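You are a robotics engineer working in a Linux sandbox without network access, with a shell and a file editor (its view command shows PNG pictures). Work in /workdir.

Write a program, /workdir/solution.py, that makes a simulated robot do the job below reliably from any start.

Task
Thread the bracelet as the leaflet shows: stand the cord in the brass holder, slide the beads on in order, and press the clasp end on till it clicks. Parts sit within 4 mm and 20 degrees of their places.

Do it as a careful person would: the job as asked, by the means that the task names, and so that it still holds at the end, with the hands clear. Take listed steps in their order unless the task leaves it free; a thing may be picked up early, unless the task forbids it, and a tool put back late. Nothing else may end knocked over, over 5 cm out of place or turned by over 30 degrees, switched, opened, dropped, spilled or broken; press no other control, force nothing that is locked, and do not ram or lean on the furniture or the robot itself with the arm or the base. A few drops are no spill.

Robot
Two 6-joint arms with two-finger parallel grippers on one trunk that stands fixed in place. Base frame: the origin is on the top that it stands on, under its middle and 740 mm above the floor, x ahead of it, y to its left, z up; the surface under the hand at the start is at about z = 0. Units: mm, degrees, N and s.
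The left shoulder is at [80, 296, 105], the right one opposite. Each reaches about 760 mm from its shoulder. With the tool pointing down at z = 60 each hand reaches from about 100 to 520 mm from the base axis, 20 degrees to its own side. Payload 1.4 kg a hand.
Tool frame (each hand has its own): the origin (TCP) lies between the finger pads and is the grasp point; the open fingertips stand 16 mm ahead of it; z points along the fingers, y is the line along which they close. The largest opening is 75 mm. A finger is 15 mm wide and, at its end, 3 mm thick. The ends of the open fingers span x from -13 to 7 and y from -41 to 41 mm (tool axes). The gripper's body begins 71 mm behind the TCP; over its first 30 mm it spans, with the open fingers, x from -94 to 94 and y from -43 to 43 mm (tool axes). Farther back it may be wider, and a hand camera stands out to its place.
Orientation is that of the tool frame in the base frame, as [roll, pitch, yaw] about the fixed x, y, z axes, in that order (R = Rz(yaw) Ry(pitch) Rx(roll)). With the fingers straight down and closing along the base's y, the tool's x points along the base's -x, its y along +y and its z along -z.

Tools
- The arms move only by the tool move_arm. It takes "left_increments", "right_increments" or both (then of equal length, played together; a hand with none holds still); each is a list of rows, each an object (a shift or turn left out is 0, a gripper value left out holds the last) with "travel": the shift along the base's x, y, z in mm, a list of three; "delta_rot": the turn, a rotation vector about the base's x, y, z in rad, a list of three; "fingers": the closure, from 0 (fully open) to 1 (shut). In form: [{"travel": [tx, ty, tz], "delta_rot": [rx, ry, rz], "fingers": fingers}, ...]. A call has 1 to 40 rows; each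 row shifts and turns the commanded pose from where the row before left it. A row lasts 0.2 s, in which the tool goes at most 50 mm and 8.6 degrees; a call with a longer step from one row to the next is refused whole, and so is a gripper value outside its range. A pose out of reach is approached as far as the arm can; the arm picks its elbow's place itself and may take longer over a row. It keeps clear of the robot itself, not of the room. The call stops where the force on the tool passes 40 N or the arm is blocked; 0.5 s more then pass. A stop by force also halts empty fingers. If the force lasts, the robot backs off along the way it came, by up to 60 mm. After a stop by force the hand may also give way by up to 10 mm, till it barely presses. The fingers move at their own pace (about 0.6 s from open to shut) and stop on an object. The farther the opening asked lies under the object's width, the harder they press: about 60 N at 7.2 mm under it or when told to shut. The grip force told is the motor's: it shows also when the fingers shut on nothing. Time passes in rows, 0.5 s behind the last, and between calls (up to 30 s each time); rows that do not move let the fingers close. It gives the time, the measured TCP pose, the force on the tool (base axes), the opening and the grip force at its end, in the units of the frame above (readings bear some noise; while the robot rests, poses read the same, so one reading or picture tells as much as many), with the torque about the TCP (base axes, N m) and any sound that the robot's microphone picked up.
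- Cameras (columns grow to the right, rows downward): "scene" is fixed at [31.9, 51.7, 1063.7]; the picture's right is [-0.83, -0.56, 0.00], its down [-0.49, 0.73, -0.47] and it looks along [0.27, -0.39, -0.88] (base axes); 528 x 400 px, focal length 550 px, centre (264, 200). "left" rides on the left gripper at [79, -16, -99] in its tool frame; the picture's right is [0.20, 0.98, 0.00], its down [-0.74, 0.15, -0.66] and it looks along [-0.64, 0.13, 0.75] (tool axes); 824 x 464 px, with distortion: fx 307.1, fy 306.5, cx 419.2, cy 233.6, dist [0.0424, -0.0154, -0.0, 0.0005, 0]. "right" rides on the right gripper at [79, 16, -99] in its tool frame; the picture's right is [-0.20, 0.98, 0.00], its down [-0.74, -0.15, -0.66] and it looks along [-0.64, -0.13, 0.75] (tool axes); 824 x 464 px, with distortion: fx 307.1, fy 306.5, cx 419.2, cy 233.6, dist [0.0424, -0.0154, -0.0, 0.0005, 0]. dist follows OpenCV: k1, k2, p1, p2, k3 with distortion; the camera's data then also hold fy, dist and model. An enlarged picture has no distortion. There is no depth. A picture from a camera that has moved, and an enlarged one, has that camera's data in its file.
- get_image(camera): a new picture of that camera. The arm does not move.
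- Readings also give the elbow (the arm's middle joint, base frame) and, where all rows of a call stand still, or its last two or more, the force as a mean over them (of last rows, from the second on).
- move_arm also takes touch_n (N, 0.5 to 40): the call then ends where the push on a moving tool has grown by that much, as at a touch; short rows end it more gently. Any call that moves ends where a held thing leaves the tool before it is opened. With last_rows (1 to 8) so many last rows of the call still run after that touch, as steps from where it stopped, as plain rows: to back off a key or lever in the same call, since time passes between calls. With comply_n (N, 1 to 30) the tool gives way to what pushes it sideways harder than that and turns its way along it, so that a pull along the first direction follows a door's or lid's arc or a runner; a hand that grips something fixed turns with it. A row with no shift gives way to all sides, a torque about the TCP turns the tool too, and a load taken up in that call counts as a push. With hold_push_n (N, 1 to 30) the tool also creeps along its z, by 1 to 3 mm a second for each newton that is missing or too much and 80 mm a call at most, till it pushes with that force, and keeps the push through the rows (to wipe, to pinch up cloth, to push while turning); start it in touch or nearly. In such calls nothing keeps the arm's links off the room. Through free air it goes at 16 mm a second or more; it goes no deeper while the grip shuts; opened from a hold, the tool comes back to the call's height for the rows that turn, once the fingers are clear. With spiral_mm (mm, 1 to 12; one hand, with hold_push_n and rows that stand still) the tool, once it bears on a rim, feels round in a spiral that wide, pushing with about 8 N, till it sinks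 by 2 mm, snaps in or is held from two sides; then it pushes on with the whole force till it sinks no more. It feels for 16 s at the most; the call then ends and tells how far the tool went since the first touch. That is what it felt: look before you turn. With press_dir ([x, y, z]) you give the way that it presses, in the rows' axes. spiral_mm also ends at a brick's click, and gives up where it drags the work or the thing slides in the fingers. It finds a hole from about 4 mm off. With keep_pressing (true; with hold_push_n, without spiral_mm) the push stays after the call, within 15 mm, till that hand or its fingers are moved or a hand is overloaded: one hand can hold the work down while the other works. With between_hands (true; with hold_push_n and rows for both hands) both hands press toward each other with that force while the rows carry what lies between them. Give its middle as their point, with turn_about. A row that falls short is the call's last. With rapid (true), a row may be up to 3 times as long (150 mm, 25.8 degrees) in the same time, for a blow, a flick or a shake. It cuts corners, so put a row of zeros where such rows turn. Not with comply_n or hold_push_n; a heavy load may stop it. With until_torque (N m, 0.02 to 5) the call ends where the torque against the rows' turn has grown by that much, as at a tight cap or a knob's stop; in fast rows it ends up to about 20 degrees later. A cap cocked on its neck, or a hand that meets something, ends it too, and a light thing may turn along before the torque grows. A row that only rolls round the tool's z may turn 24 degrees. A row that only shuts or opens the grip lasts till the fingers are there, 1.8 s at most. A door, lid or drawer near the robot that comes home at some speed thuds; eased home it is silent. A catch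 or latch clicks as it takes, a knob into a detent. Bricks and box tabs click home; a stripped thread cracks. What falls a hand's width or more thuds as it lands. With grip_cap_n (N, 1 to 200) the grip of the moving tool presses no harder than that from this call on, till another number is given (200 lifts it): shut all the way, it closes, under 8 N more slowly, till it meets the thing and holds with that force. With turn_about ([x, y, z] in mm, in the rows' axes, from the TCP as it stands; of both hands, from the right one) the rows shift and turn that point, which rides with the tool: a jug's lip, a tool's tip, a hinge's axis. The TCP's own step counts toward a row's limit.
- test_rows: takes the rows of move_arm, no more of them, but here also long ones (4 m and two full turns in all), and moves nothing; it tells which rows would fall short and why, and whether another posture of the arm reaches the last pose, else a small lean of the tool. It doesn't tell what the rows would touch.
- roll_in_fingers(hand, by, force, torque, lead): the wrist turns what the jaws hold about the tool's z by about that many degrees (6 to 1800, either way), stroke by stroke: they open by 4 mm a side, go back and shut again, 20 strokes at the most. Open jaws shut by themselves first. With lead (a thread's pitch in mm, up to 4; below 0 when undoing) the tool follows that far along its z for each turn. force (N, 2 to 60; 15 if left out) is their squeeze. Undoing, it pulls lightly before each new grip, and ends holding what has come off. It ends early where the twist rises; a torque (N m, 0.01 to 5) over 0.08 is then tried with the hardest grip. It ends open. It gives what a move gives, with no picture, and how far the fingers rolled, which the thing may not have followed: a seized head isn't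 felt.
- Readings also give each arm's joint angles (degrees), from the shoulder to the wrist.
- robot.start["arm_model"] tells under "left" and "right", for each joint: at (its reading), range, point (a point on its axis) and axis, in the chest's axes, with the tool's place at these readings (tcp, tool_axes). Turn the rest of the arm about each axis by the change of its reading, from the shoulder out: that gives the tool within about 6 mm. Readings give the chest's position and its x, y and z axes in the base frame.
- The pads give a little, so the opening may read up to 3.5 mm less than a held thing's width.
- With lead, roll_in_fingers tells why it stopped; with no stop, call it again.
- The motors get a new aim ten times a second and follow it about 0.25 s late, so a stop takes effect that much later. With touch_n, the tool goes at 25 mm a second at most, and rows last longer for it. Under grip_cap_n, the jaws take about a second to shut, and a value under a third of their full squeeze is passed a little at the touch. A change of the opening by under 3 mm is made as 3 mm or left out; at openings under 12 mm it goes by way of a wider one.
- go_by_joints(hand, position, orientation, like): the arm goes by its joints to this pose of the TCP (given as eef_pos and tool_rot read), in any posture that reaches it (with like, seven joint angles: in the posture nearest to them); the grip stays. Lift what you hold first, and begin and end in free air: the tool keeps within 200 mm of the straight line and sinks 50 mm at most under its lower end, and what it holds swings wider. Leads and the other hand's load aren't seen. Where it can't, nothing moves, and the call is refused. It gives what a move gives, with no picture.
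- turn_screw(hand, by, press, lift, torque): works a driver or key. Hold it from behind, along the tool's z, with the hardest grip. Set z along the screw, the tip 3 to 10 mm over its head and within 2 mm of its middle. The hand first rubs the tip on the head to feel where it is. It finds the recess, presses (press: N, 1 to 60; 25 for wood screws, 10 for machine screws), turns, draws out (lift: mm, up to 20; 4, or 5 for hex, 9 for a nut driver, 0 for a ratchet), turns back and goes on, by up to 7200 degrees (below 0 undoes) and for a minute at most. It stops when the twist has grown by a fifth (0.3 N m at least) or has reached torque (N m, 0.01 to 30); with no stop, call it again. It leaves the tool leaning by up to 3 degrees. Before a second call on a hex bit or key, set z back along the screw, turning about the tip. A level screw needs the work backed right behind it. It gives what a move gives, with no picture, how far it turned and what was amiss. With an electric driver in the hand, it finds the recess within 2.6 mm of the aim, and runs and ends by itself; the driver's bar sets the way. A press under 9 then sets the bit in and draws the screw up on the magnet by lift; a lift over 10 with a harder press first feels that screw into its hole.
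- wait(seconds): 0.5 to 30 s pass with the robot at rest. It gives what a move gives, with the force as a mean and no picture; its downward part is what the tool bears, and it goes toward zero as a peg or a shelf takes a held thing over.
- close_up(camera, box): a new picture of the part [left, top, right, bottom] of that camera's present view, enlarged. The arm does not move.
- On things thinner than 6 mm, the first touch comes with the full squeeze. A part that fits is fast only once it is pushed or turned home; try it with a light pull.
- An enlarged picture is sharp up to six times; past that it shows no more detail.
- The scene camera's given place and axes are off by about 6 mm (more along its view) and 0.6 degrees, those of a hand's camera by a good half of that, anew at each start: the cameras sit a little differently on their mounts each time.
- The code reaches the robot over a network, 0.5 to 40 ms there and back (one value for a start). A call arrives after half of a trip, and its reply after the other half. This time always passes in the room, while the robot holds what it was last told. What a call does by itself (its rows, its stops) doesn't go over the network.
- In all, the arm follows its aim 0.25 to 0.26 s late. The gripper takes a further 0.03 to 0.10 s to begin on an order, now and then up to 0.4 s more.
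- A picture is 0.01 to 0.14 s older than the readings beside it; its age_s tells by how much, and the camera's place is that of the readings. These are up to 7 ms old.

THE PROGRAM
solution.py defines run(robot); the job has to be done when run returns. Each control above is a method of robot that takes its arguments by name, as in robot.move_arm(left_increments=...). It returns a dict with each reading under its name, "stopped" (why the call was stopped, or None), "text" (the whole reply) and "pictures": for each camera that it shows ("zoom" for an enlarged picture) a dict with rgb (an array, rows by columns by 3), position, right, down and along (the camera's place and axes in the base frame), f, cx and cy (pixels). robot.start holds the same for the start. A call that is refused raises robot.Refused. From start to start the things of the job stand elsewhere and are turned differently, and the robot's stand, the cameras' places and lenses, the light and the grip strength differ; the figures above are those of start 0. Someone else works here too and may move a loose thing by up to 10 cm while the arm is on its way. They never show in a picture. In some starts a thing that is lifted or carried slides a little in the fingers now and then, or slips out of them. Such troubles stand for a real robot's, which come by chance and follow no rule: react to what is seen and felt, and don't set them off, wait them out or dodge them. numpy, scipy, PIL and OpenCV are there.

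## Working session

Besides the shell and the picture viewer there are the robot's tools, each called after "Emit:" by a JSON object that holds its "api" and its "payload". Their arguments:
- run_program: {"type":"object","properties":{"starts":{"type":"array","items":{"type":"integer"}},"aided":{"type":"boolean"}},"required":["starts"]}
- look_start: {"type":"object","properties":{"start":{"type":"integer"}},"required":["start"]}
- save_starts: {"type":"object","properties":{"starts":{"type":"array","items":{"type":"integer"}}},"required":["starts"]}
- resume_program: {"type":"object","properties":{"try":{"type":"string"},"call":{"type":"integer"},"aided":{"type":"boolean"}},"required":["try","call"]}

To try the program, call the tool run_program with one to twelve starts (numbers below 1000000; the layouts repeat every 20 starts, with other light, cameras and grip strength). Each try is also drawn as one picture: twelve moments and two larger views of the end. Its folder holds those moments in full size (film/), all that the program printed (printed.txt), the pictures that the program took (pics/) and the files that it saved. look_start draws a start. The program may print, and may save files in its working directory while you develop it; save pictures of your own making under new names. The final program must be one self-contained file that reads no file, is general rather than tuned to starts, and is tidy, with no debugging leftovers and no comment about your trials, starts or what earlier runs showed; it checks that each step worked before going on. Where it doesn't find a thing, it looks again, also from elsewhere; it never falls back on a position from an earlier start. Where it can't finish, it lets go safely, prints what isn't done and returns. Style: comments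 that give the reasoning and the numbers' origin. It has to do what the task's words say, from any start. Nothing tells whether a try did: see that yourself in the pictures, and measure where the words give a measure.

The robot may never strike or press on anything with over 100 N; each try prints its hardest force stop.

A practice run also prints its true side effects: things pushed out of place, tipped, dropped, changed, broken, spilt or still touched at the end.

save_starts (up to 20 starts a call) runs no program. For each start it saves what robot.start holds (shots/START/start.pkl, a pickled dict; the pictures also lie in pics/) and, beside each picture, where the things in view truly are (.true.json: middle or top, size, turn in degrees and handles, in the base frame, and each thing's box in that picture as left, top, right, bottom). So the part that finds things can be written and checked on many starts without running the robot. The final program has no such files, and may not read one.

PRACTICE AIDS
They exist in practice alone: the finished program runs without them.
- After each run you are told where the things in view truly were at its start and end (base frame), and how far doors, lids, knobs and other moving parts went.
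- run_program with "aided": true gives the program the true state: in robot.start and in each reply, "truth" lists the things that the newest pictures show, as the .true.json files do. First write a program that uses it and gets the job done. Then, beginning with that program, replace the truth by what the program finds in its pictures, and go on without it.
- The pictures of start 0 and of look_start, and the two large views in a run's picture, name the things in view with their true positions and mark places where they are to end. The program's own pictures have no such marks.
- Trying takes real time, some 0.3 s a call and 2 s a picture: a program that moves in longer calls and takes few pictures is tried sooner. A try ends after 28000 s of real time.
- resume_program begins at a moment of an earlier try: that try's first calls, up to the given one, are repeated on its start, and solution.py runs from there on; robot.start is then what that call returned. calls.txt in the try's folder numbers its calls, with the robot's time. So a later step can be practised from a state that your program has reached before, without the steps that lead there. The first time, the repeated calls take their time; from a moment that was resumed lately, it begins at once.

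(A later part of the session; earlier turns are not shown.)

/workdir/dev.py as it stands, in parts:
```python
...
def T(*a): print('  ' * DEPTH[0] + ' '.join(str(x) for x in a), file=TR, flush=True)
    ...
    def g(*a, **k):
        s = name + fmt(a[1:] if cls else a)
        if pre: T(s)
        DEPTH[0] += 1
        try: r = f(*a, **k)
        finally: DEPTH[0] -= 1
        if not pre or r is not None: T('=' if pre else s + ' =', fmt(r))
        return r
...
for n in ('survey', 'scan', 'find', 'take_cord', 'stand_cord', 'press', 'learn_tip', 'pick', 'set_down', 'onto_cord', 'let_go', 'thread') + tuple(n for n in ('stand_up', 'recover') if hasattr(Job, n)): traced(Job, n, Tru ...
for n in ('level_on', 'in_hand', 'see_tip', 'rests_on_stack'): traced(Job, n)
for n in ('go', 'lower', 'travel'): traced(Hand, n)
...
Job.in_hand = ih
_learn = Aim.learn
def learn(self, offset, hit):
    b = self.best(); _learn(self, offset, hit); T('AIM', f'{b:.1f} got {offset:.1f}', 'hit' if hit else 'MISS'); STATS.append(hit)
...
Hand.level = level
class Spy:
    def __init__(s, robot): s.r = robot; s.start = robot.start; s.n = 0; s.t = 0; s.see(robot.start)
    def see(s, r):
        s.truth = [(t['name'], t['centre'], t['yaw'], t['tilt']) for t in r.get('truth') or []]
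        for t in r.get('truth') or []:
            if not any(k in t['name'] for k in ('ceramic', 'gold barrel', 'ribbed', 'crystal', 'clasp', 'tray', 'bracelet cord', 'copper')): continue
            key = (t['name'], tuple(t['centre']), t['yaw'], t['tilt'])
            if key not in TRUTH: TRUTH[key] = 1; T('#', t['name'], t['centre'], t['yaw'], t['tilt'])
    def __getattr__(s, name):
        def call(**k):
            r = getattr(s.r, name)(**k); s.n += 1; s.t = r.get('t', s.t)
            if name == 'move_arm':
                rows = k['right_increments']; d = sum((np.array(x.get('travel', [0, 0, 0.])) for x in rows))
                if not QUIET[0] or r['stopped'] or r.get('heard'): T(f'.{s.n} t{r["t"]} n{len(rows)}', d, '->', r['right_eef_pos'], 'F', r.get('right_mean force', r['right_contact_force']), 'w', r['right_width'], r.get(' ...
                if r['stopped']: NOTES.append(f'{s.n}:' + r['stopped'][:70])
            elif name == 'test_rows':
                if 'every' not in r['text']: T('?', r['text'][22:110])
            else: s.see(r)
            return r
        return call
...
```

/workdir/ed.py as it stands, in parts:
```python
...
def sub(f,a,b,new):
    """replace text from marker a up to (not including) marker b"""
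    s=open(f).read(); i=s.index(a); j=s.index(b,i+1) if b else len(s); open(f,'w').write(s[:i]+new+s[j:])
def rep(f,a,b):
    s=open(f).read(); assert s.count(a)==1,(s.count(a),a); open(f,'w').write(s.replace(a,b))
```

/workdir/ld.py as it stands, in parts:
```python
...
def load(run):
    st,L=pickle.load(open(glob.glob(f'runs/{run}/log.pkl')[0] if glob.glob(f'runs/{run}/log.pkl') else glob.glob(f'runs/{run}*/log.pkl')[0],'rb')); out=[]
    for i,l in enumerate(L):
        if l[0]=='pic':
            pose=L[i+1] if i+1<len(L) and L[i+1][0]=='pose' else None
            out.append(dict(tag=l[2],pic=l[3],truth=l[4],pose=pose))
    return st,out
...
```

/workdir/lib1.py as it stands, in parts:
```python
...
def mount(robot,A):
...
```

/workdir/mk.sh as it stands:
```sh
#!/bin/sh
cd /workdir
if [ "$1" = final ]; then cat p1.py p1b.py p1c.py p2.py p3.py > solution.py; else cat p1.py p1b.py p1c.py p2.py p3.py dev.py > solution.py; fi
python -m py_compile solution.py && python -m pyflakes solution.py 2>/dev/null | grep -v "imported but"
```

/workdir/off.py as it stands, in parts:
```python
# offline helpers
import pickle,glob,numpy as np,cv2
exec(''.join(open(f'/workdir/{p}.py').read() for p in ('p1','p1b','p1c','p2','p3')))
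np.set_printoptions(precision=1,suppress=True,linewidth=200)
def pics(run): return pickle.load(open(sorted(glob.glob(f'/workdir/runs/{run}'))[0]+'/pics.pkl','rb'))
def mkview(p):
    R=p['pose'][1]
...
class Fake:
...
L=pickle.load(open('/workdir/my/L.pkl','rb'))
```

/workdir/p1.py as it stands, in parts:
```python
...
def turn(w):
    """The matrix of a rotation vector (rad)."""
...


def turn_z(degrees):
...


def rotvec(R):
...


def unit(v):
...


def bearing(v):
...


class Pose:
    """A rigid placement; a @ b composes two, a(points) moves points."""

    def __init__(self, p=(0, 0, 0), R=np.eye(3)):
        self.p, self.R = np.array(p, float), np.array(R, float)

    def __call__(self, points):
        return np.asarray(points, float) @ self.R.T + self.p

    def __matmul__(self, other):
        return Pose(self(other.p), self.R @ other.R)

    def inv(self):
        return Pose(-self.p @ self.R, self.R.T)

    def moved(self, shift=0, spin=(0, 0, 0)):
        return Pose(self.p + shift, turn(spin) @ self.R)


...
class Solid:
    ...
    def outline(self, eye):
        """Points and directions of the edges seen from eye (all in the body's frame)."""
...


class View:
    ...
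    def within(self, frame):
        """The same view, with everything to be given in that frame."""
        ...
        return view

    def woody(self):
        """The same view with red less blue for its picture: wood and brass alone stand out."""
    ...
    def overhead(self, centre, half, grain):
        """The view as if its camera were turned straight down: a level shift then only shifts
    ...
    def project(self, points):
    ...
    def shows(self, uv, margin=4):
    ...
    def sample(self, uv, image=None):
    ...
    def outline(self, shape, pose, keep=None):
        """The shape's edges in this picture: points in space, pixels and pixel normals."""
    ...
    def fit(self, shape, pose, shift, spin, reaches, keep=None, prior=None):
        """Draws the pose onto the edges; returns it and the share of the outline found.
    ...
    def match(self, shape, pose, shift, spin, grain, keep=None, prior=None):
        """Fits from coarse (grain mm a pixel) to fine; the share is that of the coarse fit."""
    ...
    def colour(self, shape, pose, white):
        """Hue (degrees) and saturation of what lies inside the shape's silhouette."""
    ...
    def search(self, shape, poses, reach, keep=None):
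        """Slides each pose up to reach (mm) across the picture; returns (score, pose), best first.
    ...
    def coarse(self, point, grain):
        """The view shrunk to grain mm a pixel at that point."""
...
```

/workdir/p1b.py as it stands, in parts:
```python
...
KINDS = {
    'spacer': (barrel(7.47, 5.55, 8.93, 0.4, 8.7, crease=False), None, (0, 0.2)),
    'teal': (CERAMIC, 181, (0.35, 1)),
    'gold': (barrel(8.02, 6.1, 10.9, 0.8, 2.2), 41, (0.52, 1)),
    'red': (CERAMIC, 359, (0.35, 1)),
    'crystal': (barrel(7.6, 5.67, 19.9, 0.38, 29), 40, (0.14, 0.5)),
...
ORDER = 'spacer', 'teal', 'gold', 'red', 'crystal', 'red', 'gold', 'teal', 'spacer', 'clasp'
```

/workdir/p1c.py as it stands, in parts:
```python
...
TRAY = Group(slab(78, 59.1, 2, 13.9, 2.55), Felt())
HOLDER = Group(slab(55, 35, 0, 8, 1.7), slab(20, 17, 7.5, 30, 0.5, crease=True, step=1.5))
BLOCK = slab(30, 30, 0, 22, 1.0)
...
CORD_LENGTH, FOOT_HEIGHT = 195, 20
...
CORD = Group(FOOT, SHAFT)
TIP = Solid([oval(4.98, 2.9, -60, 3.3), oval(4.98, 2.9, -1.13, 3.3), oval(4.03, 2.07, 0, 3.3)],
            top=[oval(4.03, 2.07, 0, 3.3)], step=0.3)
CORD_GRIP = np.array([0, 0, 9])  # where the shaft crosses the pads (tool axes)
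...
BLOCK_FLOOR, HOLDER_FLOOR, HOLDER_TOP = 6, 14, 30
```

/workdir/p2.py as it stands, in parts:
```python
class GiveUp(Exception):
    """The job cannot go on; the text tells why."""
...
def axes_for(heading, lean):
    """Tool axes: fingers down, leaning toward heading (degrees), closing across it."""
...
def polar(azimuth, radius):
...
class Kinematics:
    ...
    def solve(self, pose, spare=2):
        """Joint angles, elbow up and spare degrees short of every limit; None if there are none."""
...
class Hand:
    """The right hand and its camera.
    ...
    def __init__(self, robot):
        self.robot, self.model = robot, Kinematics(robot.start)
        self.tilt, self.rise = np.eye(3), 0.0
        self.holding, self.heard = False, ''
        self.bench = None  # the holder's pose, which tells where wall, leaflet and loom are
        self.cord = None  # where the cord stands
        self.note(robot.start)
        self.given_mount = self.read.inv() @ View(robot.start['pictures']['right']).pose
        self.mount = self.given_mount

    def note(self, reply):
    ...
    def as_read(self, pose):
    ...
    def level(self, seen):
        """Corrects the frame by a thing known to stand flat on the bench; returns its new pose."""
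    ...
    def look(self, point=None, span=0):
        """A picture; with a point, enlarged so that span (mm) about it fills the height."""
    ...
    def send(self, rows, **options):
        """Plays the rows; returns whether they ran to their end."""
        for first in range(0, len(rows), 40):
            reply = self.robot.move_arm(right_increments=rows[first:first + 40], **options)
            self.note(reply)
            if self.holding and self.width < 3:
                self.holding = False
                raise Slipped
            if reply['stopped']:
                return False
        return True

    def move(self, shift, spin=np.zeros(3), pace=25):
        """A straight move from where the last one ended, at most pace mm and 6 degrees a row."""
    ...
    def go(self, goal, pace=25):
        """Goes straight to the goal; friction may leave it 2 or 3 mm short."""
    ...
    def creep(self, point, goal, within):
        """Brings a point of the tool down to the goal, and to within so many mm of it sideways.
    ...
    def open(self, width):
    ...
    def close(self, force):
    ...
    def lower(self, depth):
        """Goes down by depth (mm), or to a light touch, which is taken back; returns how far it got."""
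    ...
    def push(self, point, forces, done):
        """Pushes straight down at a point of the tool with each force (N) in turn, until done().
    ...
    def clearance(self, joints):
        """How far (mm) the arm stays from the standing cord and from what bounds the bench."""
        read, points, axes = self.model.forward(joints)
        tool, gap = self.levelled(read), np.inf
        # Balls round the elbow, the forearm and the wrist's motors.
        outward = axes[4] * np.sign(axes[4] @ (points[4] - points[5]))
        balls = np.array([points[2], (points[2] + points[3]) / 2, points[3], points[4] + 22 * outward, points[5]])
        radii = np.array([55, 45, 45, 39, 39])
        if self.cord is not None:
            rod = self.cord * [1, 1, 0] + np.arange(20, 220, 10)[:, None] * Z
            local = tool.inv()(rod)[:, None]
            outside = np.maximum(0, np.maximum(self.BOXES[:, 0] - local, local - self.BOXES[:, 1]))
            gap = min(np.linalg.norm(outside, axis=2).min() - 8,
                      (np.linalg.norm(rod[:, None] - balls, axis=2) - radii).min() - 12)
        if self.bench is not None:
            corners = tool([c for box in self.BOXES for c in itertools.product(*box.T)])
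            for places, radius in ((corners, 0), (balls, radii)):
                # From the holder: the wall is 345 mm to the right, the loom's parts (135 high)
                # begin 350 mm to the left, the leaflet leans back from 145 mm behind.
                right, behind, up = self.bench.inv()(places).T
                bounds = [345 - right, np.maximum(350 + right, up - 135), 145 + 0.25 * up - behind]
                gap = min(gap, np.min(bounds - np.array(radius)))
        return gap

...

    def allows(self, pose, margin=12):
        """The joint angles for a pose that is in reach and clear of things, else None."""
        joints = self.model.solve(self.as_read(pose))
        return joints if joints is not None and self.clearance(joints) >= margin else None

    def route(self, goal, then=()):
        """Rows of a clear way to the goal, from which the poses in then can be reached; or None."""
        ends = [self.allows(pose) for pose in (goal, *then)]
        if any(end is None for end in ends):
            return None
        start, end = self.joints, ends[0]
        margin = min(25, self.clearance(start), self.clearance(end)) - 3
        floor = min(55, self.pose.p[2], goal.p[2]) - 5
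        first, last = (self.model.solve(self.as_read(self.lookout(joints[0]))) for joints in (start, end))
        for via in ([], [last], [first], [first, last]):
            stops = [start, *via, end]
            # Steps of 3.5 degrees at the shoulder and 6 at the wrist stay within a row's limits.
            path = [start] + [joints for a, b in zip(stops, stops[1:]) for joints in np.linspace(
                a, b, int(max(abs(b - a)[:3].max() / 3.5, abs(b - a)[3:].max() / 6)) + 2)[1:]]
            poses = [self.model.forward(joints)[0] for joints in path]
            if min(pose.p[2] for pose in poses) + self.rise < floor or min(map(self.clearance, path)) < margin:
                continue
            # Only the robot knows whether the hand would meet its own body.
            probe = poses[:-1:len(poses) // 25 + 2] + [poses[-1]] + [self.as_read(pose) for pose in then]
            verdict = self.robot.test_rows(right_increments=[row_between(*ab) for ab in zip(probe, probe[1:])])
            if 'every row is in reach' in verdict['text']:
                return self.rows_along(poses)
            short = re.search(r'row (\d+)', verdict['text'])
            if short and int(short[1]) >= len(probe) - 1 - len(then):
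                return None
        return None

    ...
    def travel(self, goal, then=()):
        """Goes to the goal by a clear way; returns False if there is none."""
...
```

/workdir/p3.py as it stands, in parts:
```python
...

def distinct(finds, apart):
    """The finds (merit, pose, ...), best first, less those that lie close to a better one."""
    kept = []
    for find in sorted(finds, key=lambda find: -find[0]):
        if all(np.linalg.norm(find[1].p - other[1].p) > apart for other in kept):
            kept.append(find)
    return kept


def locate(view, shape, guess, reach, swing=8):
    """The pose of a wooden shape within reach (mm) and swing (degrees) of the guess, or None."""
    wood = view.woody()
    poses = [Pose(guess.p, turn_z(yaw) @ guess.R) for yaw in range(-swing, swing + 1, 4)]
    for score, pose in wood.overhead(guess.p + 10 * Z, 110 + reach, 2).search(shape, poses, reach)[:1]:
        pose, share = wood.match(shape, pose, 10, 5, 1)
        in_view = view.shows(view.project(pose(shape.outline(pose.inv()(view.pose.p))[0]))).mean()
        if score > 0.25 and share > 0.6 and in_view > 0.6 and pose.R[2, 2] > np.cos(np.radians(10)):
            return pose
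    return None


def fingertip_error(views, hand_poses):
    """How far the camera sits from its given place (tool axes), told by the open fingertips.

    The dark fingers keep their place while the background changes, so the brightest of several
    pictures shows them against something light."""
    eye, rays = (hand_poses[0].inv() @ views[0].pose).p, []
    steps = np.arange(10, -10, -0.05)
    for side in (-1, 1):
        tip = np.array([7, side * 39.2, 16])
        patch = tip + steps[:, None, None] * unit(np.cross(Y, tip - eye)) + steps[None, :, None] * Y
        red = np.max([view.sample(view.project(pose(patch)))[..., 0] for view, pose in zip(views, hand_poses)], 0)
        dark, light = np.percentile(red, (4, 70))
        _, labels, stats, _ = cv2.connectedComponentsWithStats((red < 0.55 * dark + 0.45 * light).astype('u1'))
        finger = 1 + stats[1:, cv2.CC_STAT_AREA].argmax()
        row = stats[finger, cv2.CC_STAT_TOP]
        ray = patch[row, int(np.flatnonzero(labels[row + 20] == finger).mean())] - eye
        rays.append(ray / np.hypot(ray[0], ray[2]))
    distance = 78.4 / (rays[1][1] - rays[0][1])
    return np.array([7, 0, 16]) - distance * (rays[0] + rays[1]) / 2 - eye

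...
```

```bash
cd /workdir && cp p3.py my/p3_v1.py && python - <<'E'
from ed import *
# ---- geometry helpers
rep('p1.py','''class Pose:''','''def aligned(R, direction):
    """R, turned so that whichever of its axes is nearest to the direction lies along it."""
    parts = direction @ R
    axis = abs(parts).argmax()
    return turn(np.cross(R[:, axis], direction * np.sign(parts[axis]))) @ R


class Pose:''')
# ---- hand
rep('p2.py',"self.holding, self.heard = False, ''","self.holding, self.heard = 0, ''  # the width of what is held; the sounds so far")
sub('p2.py','''            if self.holding and self.width < 3:''','''            if reply['stopped']:''','''            if self.holding and reply['stopped']:
                self.note(self.robot.wait(seconds=1))
            if self.width < self.holding - 4:
                self.holding = 0
                raise Slipped
''')
rep('p2.py','''        self.holding = False
        self.send([{'fingers': 1 - width / 75}])''','''        self.holding = 0
        self.send([{'fingers': 1 - width / 75}])''')
rep('p2.py','''        if self.bench is not None:
            corners = tool([c for box in self.BOXES for c in itertools.product(*box.T)])
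''','''        if self.bench is not None:
            corners = tool([c for box in self.BOXES for c in itertools.product(*box.T)])
            gap = min(gap, 2 * (corners[8:, 2].min() - 14))  # body and camera stay over the trays' walls
''')
sub('p2.py','    def allows(','    def route(','''    def room(self, *poses):
        """The least clearance (mm) at these poses; below zero if one is out of reach."""
        postures = [self.model.solve(self.as_read(pose)) for pose in poses]
        return min(-np.inf if joints is None else self.clearance(joints) for joints in postures)

''')
rep('p2.py','''        ends = [self.allows(pose) for pose in (goal, *then)]
        if any(end is None for end in ends):
            return None
        start, end = self.joints, ends[0]
''','''        if self.room(goal, *then) < 3:
            return None
        start, end = self.joints, self.model.solve(self.as_read(goal))
''')
open('p3.py','w').write('''

def distinct(finds, apart):
    """The finds (merit, pose, ...), best first, less those that lie close to a better one."""
    kept = []
    for find in sorted(finds, key=lambda find: -find[0]):
        if all(np.linalg.norm(find[1].p - other[1].p) > apart for other in kept):
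            kept.append(find)
    return kept


def flat_things(view, shape, swing):
    """Where on the bench a wooden shape may stand, turned up to swing degrees from crosswise.

    Returns (merit, pose); a merit is 2 for an outline that is there in full and 1 for half of it."""
    wood = view.woody()
    top, rough = wood.overhead(np.array([320, -200, 10]), 480, 3), []
    for x, y in itertools.product((190, 330, 470), range(-500, 201, 140)):
        poses = [Pose((x, y, 0), turn_z(yaw - 90)) for yaw in range(-swing, swing + 1, 7)]
        rough += top.search(shape, poses, 75)[:1]
    found = []
    for score, pose in distinct(rough, 40)[:4]:
        pose, share = wood.fit(shape, pose, 8, 5, (8, 6, 4, 3, 2, 2))
        found.append((score + share, Pose(pose.p * [1, 1, 0], aligned(pose.R, Z))))
    return [find for find in found if find[0] > 1.15]


def locate(view, shape, guess, reach, swing):
    """The pose of a wooden shape within reach (mm) and swing (degrees) of the guess, or None.

    A part of the outline cannot tell how the shape is tilted; with no swing, only its place is sought."""
    wood = view.woody()
    poses = [Pose(guess.p, turn_z(yaw) @ guess.R) for yaw in range(-swing, swing + 1, 4)]
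    for score, pose in wood.overhead(guess.p + 10 * Z, 110 + reach, 2 if swing else 0.7).search(shape, poses, reach)[:1]:
        pose, share = wood.match(shape, pose, *((10, 5) if swing else (3, 0.4)), 1)
        in_view = view.shows(view.project(pose(shape.outline(pose.inv()(view.pose.p))[0]))).mean()
        if score > 0.25 and share > 0.6 and in_view > (0.55 if swing else 0.15) and pose.R[2, 2] > 0.985:
            # Grey edges are the sharper ones, except among a tray's many rims.
            return pose if shape is TRAY else view.fit(shape, pose, 2.5, 2 if swing else 0.4, (3, 2, 2))[0]
    return None


def fingertip_error(views, hand_poses):
    """How far the camera sits from its given place (tool axes), told by the open fingertips.

    The dark fingers keep their place while the background changes, so the brightest of several
    pictures shows them against something light."""
    eye, rays = (hand_poses[0].inv() @ views[0].pose).p, []
    steps = np.arange(10, -10, -0.05)
    for side in (-1, 1):
        tip = np.array([7, side * 39.2, 16])
        patch = tip + steps[:, None, None] * unit(np.cross(Y, tip - eye)) + steps[None, :, None] * Y
        red = np.max([view.sample(view.project(pose(patch)))[..., 0] for view, pose in zip(views, hand_poses)], 0)
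        dark, light = np.percentile(red, (4, 70))
        _, labels, stats, _ = cv2.connectedComponentsWithStats((red < 0.55 * dark + 0.45 * light).astype('u1'))
        finger = 1 + stats[1:, cv2.CC_STAT_AREA].argmax()
        row = stats[finger, cv2.CC_STAT_TOP]
        ray = patch[row, int(np.flatnonzero(labels[row + 20] == finger).mean())] - eye
        rays.append(ray / np.hypot(ray[0], ray[2]))
    distance = 78.4 / (rays[1][1] - rays[0][1])
    return np.array([7, 0, 16]) - distance * (rays[0] + rays[1]) / 2 - eye


def extent(kind, R, direction):
    """A bead's size along a direction."""
    return 2 * abs(direction @ R) @ KINDS[kind][0].half


def named_like(kind, R, like):
    """Of the turns under which a bead looks the same, the one nearest to like. The clasp end has a top."""
    flips = ((1, 1, 1), (-1, -1, 1), (1, -1, -1), (-1, 1, -1))[:2 if kind == 'clasp' else 4]
    return max((R * flip for flip in flips), key=lambda S: np.trace(S @ like.T))


def bead_grip(kind, bead, heading, lean):
    """The tool's pose for a bead: the fingertips' near corner just behind and below its middle."""
    R = axes_for(heading, lean)
    below = min(extent(kind, bead.R, Z) / 2 - 1.5, 5.5)
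    corner = bead.p - polar(heading, 2.5 + max(0, LEAN - lean) / 13) - below * Z
    lowest = min(0, (R @ [-11.7, 0, 0])[2])
    return Pose(corner - lowest * Z - R @ [7, 0, 16], R)


def pinched(kind, held):
    """The pads centre a bead and turn it square to themselves."""
    for_threading = axes_for(0, LEAN).T @ turn_z(-90)
    return Pose(held.p * [1, 0, 1], named_like(kind, aligned(held.R, Y), for_threading))


def upright_lean(held):
    """The tool's lean at which the held thing stands upright."""
    return np.degrees(np.arctan2(-held.R[0, 2], -held.R[2, 2]))


def fit_for_threading(held):
    """Whether the tool could bring the bead, held so, over the cord's tip."""
    return held.R[1, 0] < -0.9 and LEAN - 4 < upright_lean(held) < 45


def cord_grip(place, lean):
    """The lowest grip that keeps the gripper's body 12 mm or more over the cord's top."""
    R = axes_for(bearing(place.R[:, 1]), lean)
    return Pose(place.p + (146 - 0.8 * lean) * Z - R @ CORD_GRIP, R)


def hanging(foot):
    """The pose, in the tool's frame, of a cord that runs from that foot up through the pads."""
    up = unit(CORD_GRIP - foot)
    across = unit(np.cross(up, -Y))
    return Pose(foot, np.array([np.cross(across, up), across, up]).T)


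class Aim:
    """How far ahead of a hole (mm) to aim. One camera tells depth only to about a millimetre,
    but errs much alike from look to look; so each hit and each miss teaches something."""

    OFFSETS = np.arange(-4, 4.1, 0.2)

    def __init__(self, play, expected):
        self.play, self.belief = play, np.exp(-0.5 * ((self.OFFSETS - expected) / 1.3) ** 2)

    def chance(self, offset):
        return 0.03 + 0.9 / (1 + ((self.OFFSETS - offset) / self.play) ** 4)

    def best(self):
        return max(self.OFFSETS, key=lambda offset: self.belief @ self.chance(offset))

    def learn(self, offset, hit):
        self.belief *= self.chance(offset) if hit else 1 - self.chance(offset)
        if hit:
            # The next bead will sit a little differently in the fingers.
            self.belief = gaussian_filter1d(self.belief, 3)
        self.belief /= self.belief.sum()


class Job:
    def __init__(self, robot):
        self.hand = Hand(robot)
        self.white = np.ones(3)
        self.holder = self.block = self.tip = None
        self.trays, self.beads = [], []
        self.last_seen = {}  # by kind: where a bead was before it went missing
        self.rests = RESTS[:1]  # beads are looked for upright until one goes missing
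        self.stack = HOLDER_FLOOR + FOOT_HEIGHT  # where the next bead will come to rest
        self.load = None  # the kind of the bead last taken up, and its pose in the tool's frame
        self.tip_looks = 0
        # Against the light leaflet the dark cord looks a little thinner, and so farther, than it is.
        self.aim = Aim(1.3, -1.0)

    # Finding things

    def take_stock(self):
        self.survey()
        for tray in self.trays:
            self.scan(tray.p)

    def survey(self):
        """Swings round close to the base; finds holder, trays and block, and checks the camera."""
        hand, views, tips, poses = self.hand, [], [], []
        hand.open(75)
        first = hand.joints[0]
        for azimuth in [first] + [a for a in (0, 35, 70) if abs(a - first) > 15]:
            if hand.travel(hand.lookout(azimuth)):
                views.append(hand.look())
                if hand.mount is hand.given_mount:
                    tips.append(hand.look(hand.pose([7, 0, 16]), 65))
                    poses.append(hand.pose)
        if tips:
            error = fingertip_error(tips, poses)
            hand.mount = hand.mount.moved(error * (np.linalg.norm(error) < 12))
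            # Most of what is seen is the grey bench, which gives the camera's colour cast.
            pixels = np.vstack([view.smooth[::4, ::4].reshape(-1, 3) for view in views])
            pixels = pixels[(pixels.sum(1) > 250) & (pixels.max(1) < 250)]
            self.white = np.median(pixels / pixels.mean(1, keepdims=True), 0)
        # A finger may hide a thing from all of those places.
        for azimuth, radius, lean in ((17, 200, 15), (52, 200, 15), (-15, 150, -5), (52, 150, -5)):
            if self.read_layout(views):
                return
            if hand.travel(hand.lookout(azimuth, radius, lean)):
                views.append(hand.look())
        if not self.read_layout(views):
            raise GiveUp('holder, cord and both trays were not all found')

    def read_layout(self, views):
        def best(shape, swing, apart, not_near=()):
            finds = distinct([find for view in views for find in flat_things(view, shape, swing)], apart)
            return [pose for _, pose in finds if all(np.linalg.norm(pose.p - other.p) > 75 for other in not_near)]

        self.trays = best(TRAY, 91, 100)[:2]
        if self.tip:
            return len(self.trays) == 2
        holders = best(HOLDER, 21, 60, self.trays)[:1]
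        # Seen from afar, the holder's brass and a tray's corner both look much like the block.
        blocks = best(BLOCK, 49, 40, self.trays + holders)[:1]
        if holders:
            self.note_holder(holders[0])
        if blocks:
            self.block, self.hand.cord = blocks[0], blocks[0].p
        return len(self.trays) == 2 and holders and blocks

    def note_holder(self, holder):
        # The bench stands about square to the robot: up to 6 degrees of a skew are the wrist's error.
        skew = bearing(holder.R[:, 1])
        self.holder, self.hand.bench = holder, Pose(holder.p, turn_z(skew - np.clip(skew, -6, 6) - 90))

    def level_on(self, view, shape, guess, reach, swing=8):
        """Finds a flat thing again and levels the frame, and the view, on it; returns its pose or None."""
        seen = locate(view, shape, guess, reach, swing)
        if seen is not None:
            seen = self.hand.level(seen)
            view.pose = self.hand.pose @ self.hand.mount
        return seen

    def level_near(self, view, point):
        """Levels on the tray at that point, if there is one."""
        for i, tray in enumerate(self.trays):
            if np.linalg.norm(tray.p - point) < 130:
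                self.trays[i] = self.level_on(view, TRAY, tray, 35) or tray
                if self.trays[i] is not tray:
                    return

    def has_colour(self, view, kind, pose):
        shape, wanted, (least, most) = KINDS[kind]
        hue, saturation = view.colour(shape, pose, self.white)
        return least <= saturation <= most and (wanted is None or abs((hue - wanted + 180) % 360 - 180) < 11)

    def beads_at(self, view, spot, reach):
        """The beads that rest within reach (mm) of a spot of felt or bench, as (merit, pose, kind)."""
        top, finds = view.overhead(spot + 7 * Z, reach + 25, 0.5), []
        for kind, (shape, _, _) in KINDS.items():
            for rest in self.rests[:4 if kind == 'clasp' else 3]:
                middle = spot + extent(kind, rest, Z) / 2 * Z
                yaws = range(0, 360 if kind == 'clasp' and rest[2, 2] ** 2 < 0.5 else 180, 15)
                for score, pose in top.search(shape, [Pose(middle, turn_z(yaw) @ rest) for yaw in yaws], reach)[:1]:
                    if score > 0.5 and self.has_colour(view, kind, pose):
                        pose, share = view.match(shape, pose, 5, (1.5, 1.5, 10), 0.3)
                        doubt = 0 if rest is RESTS[0] else 0.08
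                        finds.append((score + share - doubt, Pose(pose.p, aligned(pose.R, Z)), kind))
        return [find for find in distinct(finds, 12) if find[0] > 1.35]

    def scan(self, point):
        """Looks over the 170 mm round a point from above, and notes the beads there."""
        hand = self.hand
        azimuth, distance = bearing(point - hand.model.base), np.hypot(*(point - hand.model.base)[:2])
        hand.open(75)
        for radius in sorted((140, 180, 220, 260), key=lambda r: abs(r + 30 - distance)):
            # The camera is 90 mm behind the fingers and 250 over the beads; its view is free
            # of the fingers about 21 degrees off the tool's axis.
            lean = np.clip(np.degrees(np.arctan2(distance - radius + 90, 250)) - 21, -10, 15)
            lookout = hand.lookout(azimuth, radius, lean)
            if hand.room(lookout) > 15 and hand.travel(lookout):
                break
        else:
            return
        view = hand.look(point, 170)
        self.level_near(view, point)
        tiles = [point + (x, y, 3) for x, y in itertools.product(range(-72, 73, 36), repeat=2)]
        finds = [find for tile in tiles if view.shows(view.project(tile)) for find in self.beads_at(view, tile, 21)]
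        # What is seen on the cord, or in line with it, is no loose bead.
        finds = [find for find in finds if find[1].p[2] < 25 and np.hypot(*(find[1].p - self.holder.p)[:2]) > 25]
        self.beads = distinct(finds + [(0, *bead[1:]) for bead in self.beads], 20)

    def find(self, kind):
        """A loose bead of that kind: a known one, else looked for round its last place, then all over."""
        def places():
            last = self.last_seen.get(kind)
            if last is not None:
                yield last
            yield from [tray.p for tray in self.trays]
            self.rests = RESTS
            if last is not None:
                yield from [last + polar(azimuth, 110) for azimuth in range(0, 360, 60)]
            self.survey()
            yield from [tray.p for tray in self.trays]
            yield from [self.holder((right, behind, 0)) for behind in (-70, 60, -200) for right in range(-280, 281, 140)]

        for place in itertools.chain([None], places()):
            if place is not None:
                self.scan(place * [1, 1, 0])
            for bead in self.beads:
                if bead[2] == kind:
                    self.beads.remove(bead)
                    return bead[1]
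        raise GiveUp(f'no loose {kind} bead was found')

    def in_hand(self, view, shape, held):
        """Where a bead sits in the tool's frame; the pads leave it free only to slide and pivot on them."""
        def past_finger(points):
            return points[:, 1] < shape.half[0] - 1.5

        view, fits = view.within(self.hand.pose), []
        across = unit(np.cross(Y, held.p - view.pose.p))
        guesses = [held.moved(slide * across, Y * np.radians(pivot))
                   for slide in np.arange(-7, 7.1, 0.7) for pivot in range(-30, 31, 10)]
        ranked = view.coarse(held.p, 0.3).search(shape, guesses, 0.2, past_finger)
        for _, guess in [(0, held)] + distinct(ranked, 1)[:3]:
            guess = Pose(guess.p * [1, 0, 1], guess.R)
            pose, share = view.match(shape, guess, (0.8, 0.3, 0.8), (0.7, 1.5, 0.7), 0.2, past_finger)
            # Of two poses that fit about as well, that nearer to the last known one is likelier.
            change = np.linalg.norm(pose.p - held.p) / 40 + np.linalg.norm(rotvec(pose.R @ held.R.T)) / 3
            fits.append((share - change, pose))
        return max(fits, key=lambda fit: fit[0])[1]

    # The cord

    def cord_lean(self):
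        """As upright as the wrist allows on the whole way, for the camera to keep the foot in view."""
        for lean in range(15, 46, 2):
            way = cord_grip(self.block, lean).moved(24 * Z), cord_grip(self.holder, lean).moved(42 * Z)
            if all(self.hand.model.solve(self.hand.as_read(pose), 4) is not None for pose in way):
                return lean
        raise GiveUp('the cord is out of reach')

    def take_cord(self):
        """Grips the cord by its narrow sides; returns the pose of its foot in the tool's frame."""
        hand = self.hand
        for _ in range(5):
            hand.open(45)
            if not hand.travel(cord_grip(self.block, self.cord_lean()).moved(10 * Z - 80 * self.block.R[:, 1])):
                raise GiveUp('there is no clear way to the cord')
            for back, reach, swing in ((40, 60, 16), (0, 20, 16), (0, 10, 0)):
                block = self.level_on(hand.look(self.block.p + 15 * Z, 70 + 2 * reach), BLOCK, self.block, reach, swing)
                if block is None:
                    break
                self.block, hand.cord = block, block.p
                if swing:
                    lean = self.cord_lean()
                    hand.go(cord_grip(block, lean).moved(5 * Z - back * block.R[:, 1]))
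            else:
                hand.creep(CORD_GRIP, cord_grip(block, lean)(CORD_GRIP), 1)
                hand.close(30)
                block = self.level_on(hand.look(block.p + 15 * Z, 80), BLOCK, block, 6, 0) or block
                if 8 < hand.width < 11:
                    hand.holding, hand.cord = hand.width, None
                    return hanging(hand.pose.inv()(block.p + BLOCK_FLOOR * Z))
                hand.open(45)
            hand.move(-60 * self.block.R[:, 1])
            self.survey()
        raise GiveUp('the cord could not be gripped')

    def stand_cord(self):
        hand = self.hand
        held = self.take_cord()

        def above_socket(gap):
            return self.holder.moved((HOLDER_TOP + gap) * Z)

        def near_foot(points):
            return held.inv()(hand.pose.inv()(points))[:, 2] < 60

        # Out of the block's 16 mm socket; the arm can lift it higher only nearer to its base.
        hand.move(24 * Z, pace=8)
        hand.move(18 * Z + 25 * unit((hand.model.base - hand.pose.p) * [1, 1, 0]), pace=15)
        # Short of the socket the whole holder is in view.
        for back in (25 + upright_lean(held), 40 + upright_lean(held)):
            hand.go(above_socket(16).moved(-back * self.holder.R[:, 1]) @ held.inv(), pace=15)
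            holder = self.level_on(hand.look(self.holder.p + 25 * Z, 140), HOLDER, self.holder, 50)
            if holder is not None:
                break
        else:
            raise GiveUp('the holder is not where it was seen')
        self.note_holder(holder)
        aim, ahead, hand.heard = Aim(0.9, 0), holder.R[:, 1], ''
        for _ in range(10):
            hand.go(above_socket(15) @ held.inv(), pace=10)
            for gap in (7, 0.5):
                view = hand.look(self.holder.p + 35 * Z, 75)
                self.holder = self.level_on(view, HOLDER, self.holder, 12, 0) or self.holder
                foot = view.coarse(self.holder.p, 0.4).search(CORD, [hand.pose @ held], 15, near_foot)[0][1]
                held = hanging(hand.pose.inv()(view.match(CORD, foot, 0.5, 1, 0.2, near_foot)[0].p))
                hand.creep(held.p, above_socket(gap).p + aim.best() * ahead, 0.4 + gap / 20)
            offset = (hand.pose(held.p) - self.holder.p) @ ahead
            hand.lower(hand.pose(held.p)[2] - HOLDER_FLOOR - 1)
            if hand.pose(held.p)[2] < HOLDER_FLOOR + 6:
                break
            aim.learn(offset, False)
            hand.move(8 * Z)
        else:
            raise GiveUp('the cord would not go into the holder')
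        snapped = self.press(CORD_GRIP)
        hand.open(40)
        hand.cord = self.holder.p
        hand.move(-80 * ahead)
        if not snapped:
            raise GiveUp('the foot of the cord did not snap into the holder')
        self.learn_tip()

    def press(self, point):
        """Presses what is held straight down, ever harder; returns whether it was heard to snap home."""
        hand = self.hand
        hand.close(60)
        return hand.push(point, np.arange(3, 40, 2.5), lambda: bool(re.search('snap|click', hand.heard)))

    def learn_tip(self):
        """From behind the cord's tip, in the posture for threading, levels on the holder."""
        hand = self.hand
        self.tip = self.holder.moved((HOLDER_FLOOR + CORD_LENGTH) * Z)
        R = axes_for(bearing(self.holder.R[:, 1]), LEAN)
        if not hand.travel(Pose(self.tip.p - 75 * self.holder.R[:, 1] + 10 * Z, R)):
            raise GiveUp('the tip of the cord is out of reach')
        holder = self.level_on(hand.look(self.holder.p + 15 * Z, 110), HOLDER, self.holder, 30)
        if holder is None:
            raise GiveUp('the holder is not seen from above')
        self.holder, self.tip = holder, holder.moved((HOLDER_FLOOR + CORD_LENGTH) * Z)
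        self.high_frame, self.station = (hand.tilt, hand.rise), hand.pose
        if not self.see_tip(hand.look(self.tip.p - 8 * Z, 50), 12, 25):
            raise GiveUp('the cord does not stand in the holder')

    def see_tip(self, view, reach, length):
        """Measures the cord's tip by its top length (mm); returns whether it was seen."""
        def keep(points):
            return points[:, 2] > self.tip.p[2] - length

        for score, pose in view.coarse(self.tip.p, 0.4).search(TIP, [self.tip], reach, keep):
            pose, share = view.match(TIP, pose, 4, 1, 0.2, keep)
            if score + share > 1.1:
                # Across the picture each look is exact; along the ray it is averaged with earlier ones.
                self.tip_looks = min(self.tip_looks + 1, 5)
                ray = unit(pose.p - view.pose.p)
                place = pose.p - ray * ((pose.p - self.tip.p) @ ray) * (1 - 1 / self.tip_looks)
                self.tip = Pose(place, self.tip.R)
                return True
        return False

    # The beads

    def grips(self, kind, bead):
        """The tool's poses that could take a bead, best first.

        Best is the grip for threading. Near the wall or the arm's own base, or for a bead that
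        has fallen over, there are only makeshift ones, after which it has to be set down again."""
        ways = []
        for across, askew, lean in itertools.product([*bead.R.T[:2], *-bead.R.T[:2]], (0, 15, -15),
                                                     (LEAN, 15, 3, -10, -25, *LEANS)):
            if abs(across[2]) < 0.5:
                grip = bead_grip(kind, bead, bearing(across) + 90 + askew, lean)
                held, room = pinched(kind, grip.inv() @ bead), self.hand.room(grip, grip.moved(50 * Z))
                left_tilted = abs(upright_lean(held) - np.clip(upright_lean(held), *LEANS))
                twist = abs((bearing(grip.R[:, 1]) - bearing(bead.p - self.hand.model.base) + 90) % 360 - 180)
                cost = (10 * (not fit_for_threading(held)) + 4 * (askew != 0) + abs(lean - LEAN) / 15
                        + twist / 30 + left_tilted / 2 + 2 * max(0, 14 - room))
                ways += [(cost, grip)] * int(room > 3)
        return [grip for _, grip in sorted(ways, key=lambda way: way[0])]

    def approach(self, grip):
        """Goes to 50 mm over a grip, if the grip itself, with 3 mm to spare, is in reach too."""
        inward = unit((self.hand.model.base - grip.p) * [1, 1, 0])
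        return self.hand.travel(grip.moved(50 * Z), [grip.moved(3 * inward - Z)])

    def see_again(self, kind, bead, reach):
        """A close look for a bead within reach (mm) of where it was seen; its pose or None."""
        view = self.hand.look(bead.p, 20 + 2 * reach)
        for _, pose, seen in self.beads_at(view, bead.p - extent(kind, bead.R, Z) / 2 * Z, reach):
            if seen == kind:
                return Pose(pose.p, named_like(kind, pose.R, bead.R))
        return None

    def pick(self, kind):
        """Takes up a bead of that kind; returns its pose in the tool's frame."""
        hand, bead, hindered = self.hand, self.find(kind), []
        for _ in range(10):
            grip = next((grip for grip in self.grips(kind, bead)
                         if all(np.linalg.norm(rotvec(grip.R @ R.T)) > 0.4 for R in hindered) and self.approach(grip)), None)
            if grip is None:
                raise GiveUp(f'the {kind} bead is out of reach')
            held = grip.inv() @ bead
            size = extent(kind, pinched(kind, held).R, Y)
            hand.open(size + 11)
            self.level_near(hand.look(), bead.p)
            for above, reach in ((14, 25), (0, 8), (0, 5)):
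                seen = self.see_again(kind, bead, reach)
                if seen is None or np.linalg.norm(rotvec(seen.R @ bead.R.T)) > np.radians(15):
                    break
                bead = seen
                if above:
                    hand.go(bead.moved(above * Z) @ held.inv(), pace=12)
                elif not hand.creep(held.p, bead.p, 1):
                    hindered.append(grip.R)
                    break
            else:
                hand.close(18)
                if -3 < hand.width - size < 1:
                    hand.holding, self.load = hand.width, (kind, pinched(kind, hand.pose.inv() @ bead))
                    hand.move(55 * Z, pace=15)
                    return self.load[1]
                hand.open(size + 11)
            hand.move(max(0, 65 - hand.pose.p[2]) * Z)
            if seen is None:
                self.last_seen[kind] = bead.p
            bead = seen or self.find(kind)
        raise GiveUp(f'the {kind} bead could not be gripped')

    def free_places(self):
        """Bare places on the bench, nearest first, at an easy distance from the arm's base."""
        def room(place, thing, half):
            return np.linalg.norm(np.maximum(abs(thing.inv()(place)[:2]) - half, 0))

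        things = [(tray, (78, 59)) for tray in self.trays] + [(self.holder, (55, 35)), (self.block, (30, 30))]
        things += [(Pose(bead[1].p), (10, 10)) for bead in self.beads]
        places = [self.holder((right, behind, 0)) for right in range(-220, 221, 20) for behind in range(-200, 61, 20)]
        places = [place for place in places if min(room(place, *thing) for thing in things) > 36
                  and 235 < np.linalg.norm(place - self.hand.model.base) < 400]
        return sorted(places, key=lambda place: np.linalg.norm(place - self.hand.pose.p))

    def set_down(self, kind, held):
        """Stands the held bead on the bench, where it can then be taken in the grip for threading.

        One that had fallen over is left with a tilt of some 15 degrees, from which it rights itself."""
        hand = self.hand
        short = turn(Y * np.radians(upright_lean(held) - np.clip(upright_lean(held), *LEANS)))
        for place in self.free_places():
            azimuth = bearing(place - hand.model.base)
            for heading in (azimuth, azimuth - 35, azimuth + 35):
                bead = Pose(place + KINDS[kind][0].half[2] * Z, turn_z(heading - 90))
                if hand.room(bead_grip(kind, bead, heading, LEAN)) < 28:
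                    continue
                for flip in (0, 180):
                    R = bead.R @ turn_z(flip) @ held.R.T @ short
                    tool = Pose(bead.p - R @ held.p, R)
                    if hand.room(tool) > 14 and self.approach(tool):
                        self.level_near(hand.look(), place)
                        hand.go(tool.moved(16 * Z), pace=12)
                        hand.lower(35)
                        self.beads.insert(0, (2, Pose(hand.pose(held.p), bead.R), kind))
                        hand.open(hand.width + 12)
                        hand.move(55 * Z)
                        return
        raise GiveUp(f'there is no room to set the {kind} bead down')

    def onto_cord(self, kind, held):
        """Brings the held bead over the tip and down onto it; False if it sits too badly for that."""
        hand, shape = self.hand, KINDS[kind][0]
        hand.tilt, hand.rise = self.high_frame
        ahead = self.tip.R[:, 1]

        def above_tip(gap):
            return self.tip.moved((gap + shape.half[2]) * Z) @ held.inv()

        if not hand.travel(above_tip(18).moved(-45 * ahead)):
            raise GiveUp('there is no clear way to the tip of the cord')
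        hand.heard = ''
        for _ in range(8):
            hand.go(above_tip(15))
            for gap, next_gap in ((15, 7), (7, 0.5)):
                view = hand.look(self.tip.p + (gap / 2 + shape.half[2] - 7) * Z, gap + 2 * shape.half[2] + 20)
                held = self.in_hand(view, shape, held)
                self.load = kind, held
                if not fit_for_threading(held):
                    hand.move(10 * Z - 45 * ahead)
                    return False
                if not self.see_tip(view, 10, 14):
                    break
                mouth = held(-shape.half[2] * Z)
                hand.creep(mouth, self.tip.p + next_gap * Z + self.aim.best() * ahead, 0.5 + next_gap / 20)
            else:
                offset = (hand.pose(mouth) - self.tip.p) @ ahead
                hand.lower(hand.pose(mouth)[2] - self.tip.p[2] + 8)
                on = hand.pose(mouth)[2] < self.tip.p[2] - 4
                self.aim.learn(offset, on)
                if on:
                    return True
            hand.move(8 * Z)
        raise GiveUp(f'the {kind} bead would not go onto the cord')

    def let_go(self):
        hand = self.hand
        hand.open(30)
        hand.move(-50 * self.tip.R[:, 1])
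        hand.go(self.station)

    def rests_on_stack(self, kind):
        shape = KINDS[kind][0]
        place = self.holder.moved((self.stack + shape.half[2]) * Z)
        view = self.hand.look(place.p, 60)
        poses = [place.moved(spin=Z * np.radians(twist)) for twist in (-15, 0, 15)]
        score, pose = view.coarse(place.p, 0.5).search(shape, poses, 4)[0]
        return score > 0.45 and self.has_colour(view, kind, pose)

    def thread(self, kind):
        hand = self.hand
        for _ in range(8):
            try:
                held = self.pick(kind)
                if not (fit_for_threading(held) and self.onto_cord(kind, held)):
                    self.set_down(*self.load)
                    continue
                if kind == 'clasp':
                    hand.lower(8)
                    snapped = self.press(self.load[1].p)
                    self.let_go()
                    if not snapped:
                        raise GiveUp('the clasp end did not click')
                    return
                hand.lower(25)
                self.let_go()
                self.rests_on_stack(kind)
                self.stack += 2 * KINDS[kind][0].half[2]
                return
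            except Slipped:
                self.last_seen[kind], self.rests = hand.pose.p, RESTS
                hand.move(max(15, 65 - hand.pose.p[2]) * Z)
        raise GiveUp(f'the {kind} bead could not be threaded')

    def withdraw(self):
        """Sets down whatever is still held, and draws the hand back from the work."""
        hand = self.hand
        if hand.holding and self.load:
            self.set_down(*self.load)
        elif hand.holding:
            # The cord stands on its own foot.
            hand.lower(60)
            hand.open(45)
            hand.move(80 * unit(hand.pose.R[:, 0] * [1, 1, 0]))
        hand.travel(hand.lookout(hand.joints[0]))


def run(robot):
    job = Job(robot)
    steps = [('find the parts', job.take_stock), ('stand the cord in the holder', job.stand_cord)]
    steps += [(f'put on the {kind}', lambda kind=kind: job.thread(kind)) for kind in ORDER]
    try:
        while steps:
            steps[0][1]()
            steps.pop(0)
        print('The bracelet is threaded and its clasp end has clicked.')
    except (GiveUp, Slipped, robot.Refused) as reason:
        print(f'Stopped, as {reason}. Not done:', '; '.join(name for name, _ in steps))
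    try:
        job.withdraw()
    except (GiveUp, Slipped, robot.Refused) as reason:
        print(f'The hand is not drawn back, as {reason}.')
''')
open('p1c.py','a').write('''# A bead may rest upright, on its wide side, on its narrow side or, if it has a top, upside down.
RESTS = np.eye(3), turn(X * np.pi / 2), turn(Y * np.pi / 2), turn(X * np.pi)
# The cord's tip is in reach only with the tool leaning 25 degrees or more, so beads are taken at 28.
LEAN = 28
# Leaning farther back or forward, the gripper's body or its camera would come down on a tray.
LEANS = -35, 40
''')
rep('dev.py',"class Spy:\n    def __init__(s, robot): s.r = robot;","class Spy:\n    def __init__(s, robot): s.Refused = robot.Refused; s.r = robot;")
rep('dev.py',"for n in ('level_on', 'in_hand', 'see_tip', 'rests_on_stack')","for n in ('level_on', 'in_hand', 'see_tip', 'rests_on_stack', 'see_again', 'cord_lean')")
rep('dev.py',"_learn = Aim.learn\n","""_rs = Job.rests_on_stack
def rs(self, kind):
    r = _rs(self, kind); PICS[-1].update(stack=self.stack, skind=kind, holder=(self.holder.p, self.holder.R), white=self.white); return r
Job.rests_on_stack = rs
_learn = Aim.learn
""")
E
./mk.sh; cat > t20.py <<'E'
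from off import *
import time
NAME={'silver ribbed spacer':'spacer','teal ceramic bead':'teal','gold barrel bead':'gold','red ceramic bead':'red','crystal barrel':'crystal','silver clasp end':'clasp'}
for k in range(20):
    J=Job(Fake(k)); h=J.hand; H=np.r_[L[k]['H'][:2],0]; J.note_holder(Pose(H,turn_z(-90))); h.cord=H
    out=[]; t0=time.time()
    for t in L[k]['B']:
        kind=NAME[t['name']]; b=Pose(t['centre'],turn_z(t['yaw'])); g=J.grips(kind,b)[0]; held=g.inv()@b; room=h.room(g,g.moved(50*Z))
        ask=np.degrees(np.arccos(min(1,abs(held.R[1]).max())))
        if not fit_for_threading(pinched(kind,held)) or room<16 or ask>1: out.append(f'{kind}{[int(x) for x in t["centre"][:2]]} room{room:.0f} h{bearing(g.R[:,1])-90:.0f} l{upright_lean(pinched(kind,held)):.0f} a{ask:.0f}')
    print(k,f'{time.time()-t0:.0f}s',*out,sep=' | ') if out else None
E
python t20.py
```

```text
2 | 2s | teal[329, -470] room19 h-19 l28 a15 | red[375, -465] room20 h-65 l28 a0
4 | 3s | teal[196, -262] room15 h-42 l28 a0 | gold[295, 111] room35 h-13 l28 a15
10 | 2s | red[307, -449] room14 h10 l28 a0
14 | 2s | teal[323, -455] room29 h-62 l28 a0
15 | 2s | teal[403, -473] room14 h-5 l40 a15 | red[446, -456] room26 h-51 l28 a0
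16 | 3s | red[367, -333] room14 h32 l40 a0
19 | 2s | teal[250, -408] room28 h-66 l28 a0 | red[288, -382] room18 h38 l28 a15
```

```bash
cd /workdir && sed -i 's/^LEANS = -35, 40/LEANS = -35, 37/' p1c.py && ./mk.sh && cat > ev.sh <<'E'
#!/bin/sh
# notable events of runs: ev.sh GLOB
for d in runs/$1; do echo "== $d: $(grep -c set_down $d/trace.txt) set_downs, $(grep -c '^ *scan' $d/trace.txt) scans, $(grep -c '^ *survey' $d/trace.txt) surveys, lean $(grep cord_lean $d/trace.txt | tail -1 | sed 's/.*= //')"
sed 's/^ *//; s/  */ /g; s/\[ /[/g; s/ \]/]/g' $d/trace.txt | grep -nE 'BLOCKED|stopped|see_again.*None|see_tip.*False|rests_on_stack.*False|level_on.*(HOLDER|BLOCK).*None|left the|slip' | cut -c1-${2:-150} | head -${3:-8}; done
E
chmod +x ev.sh
```

```text
chmod: cannot access 'ev.sh': No such file or directory
```

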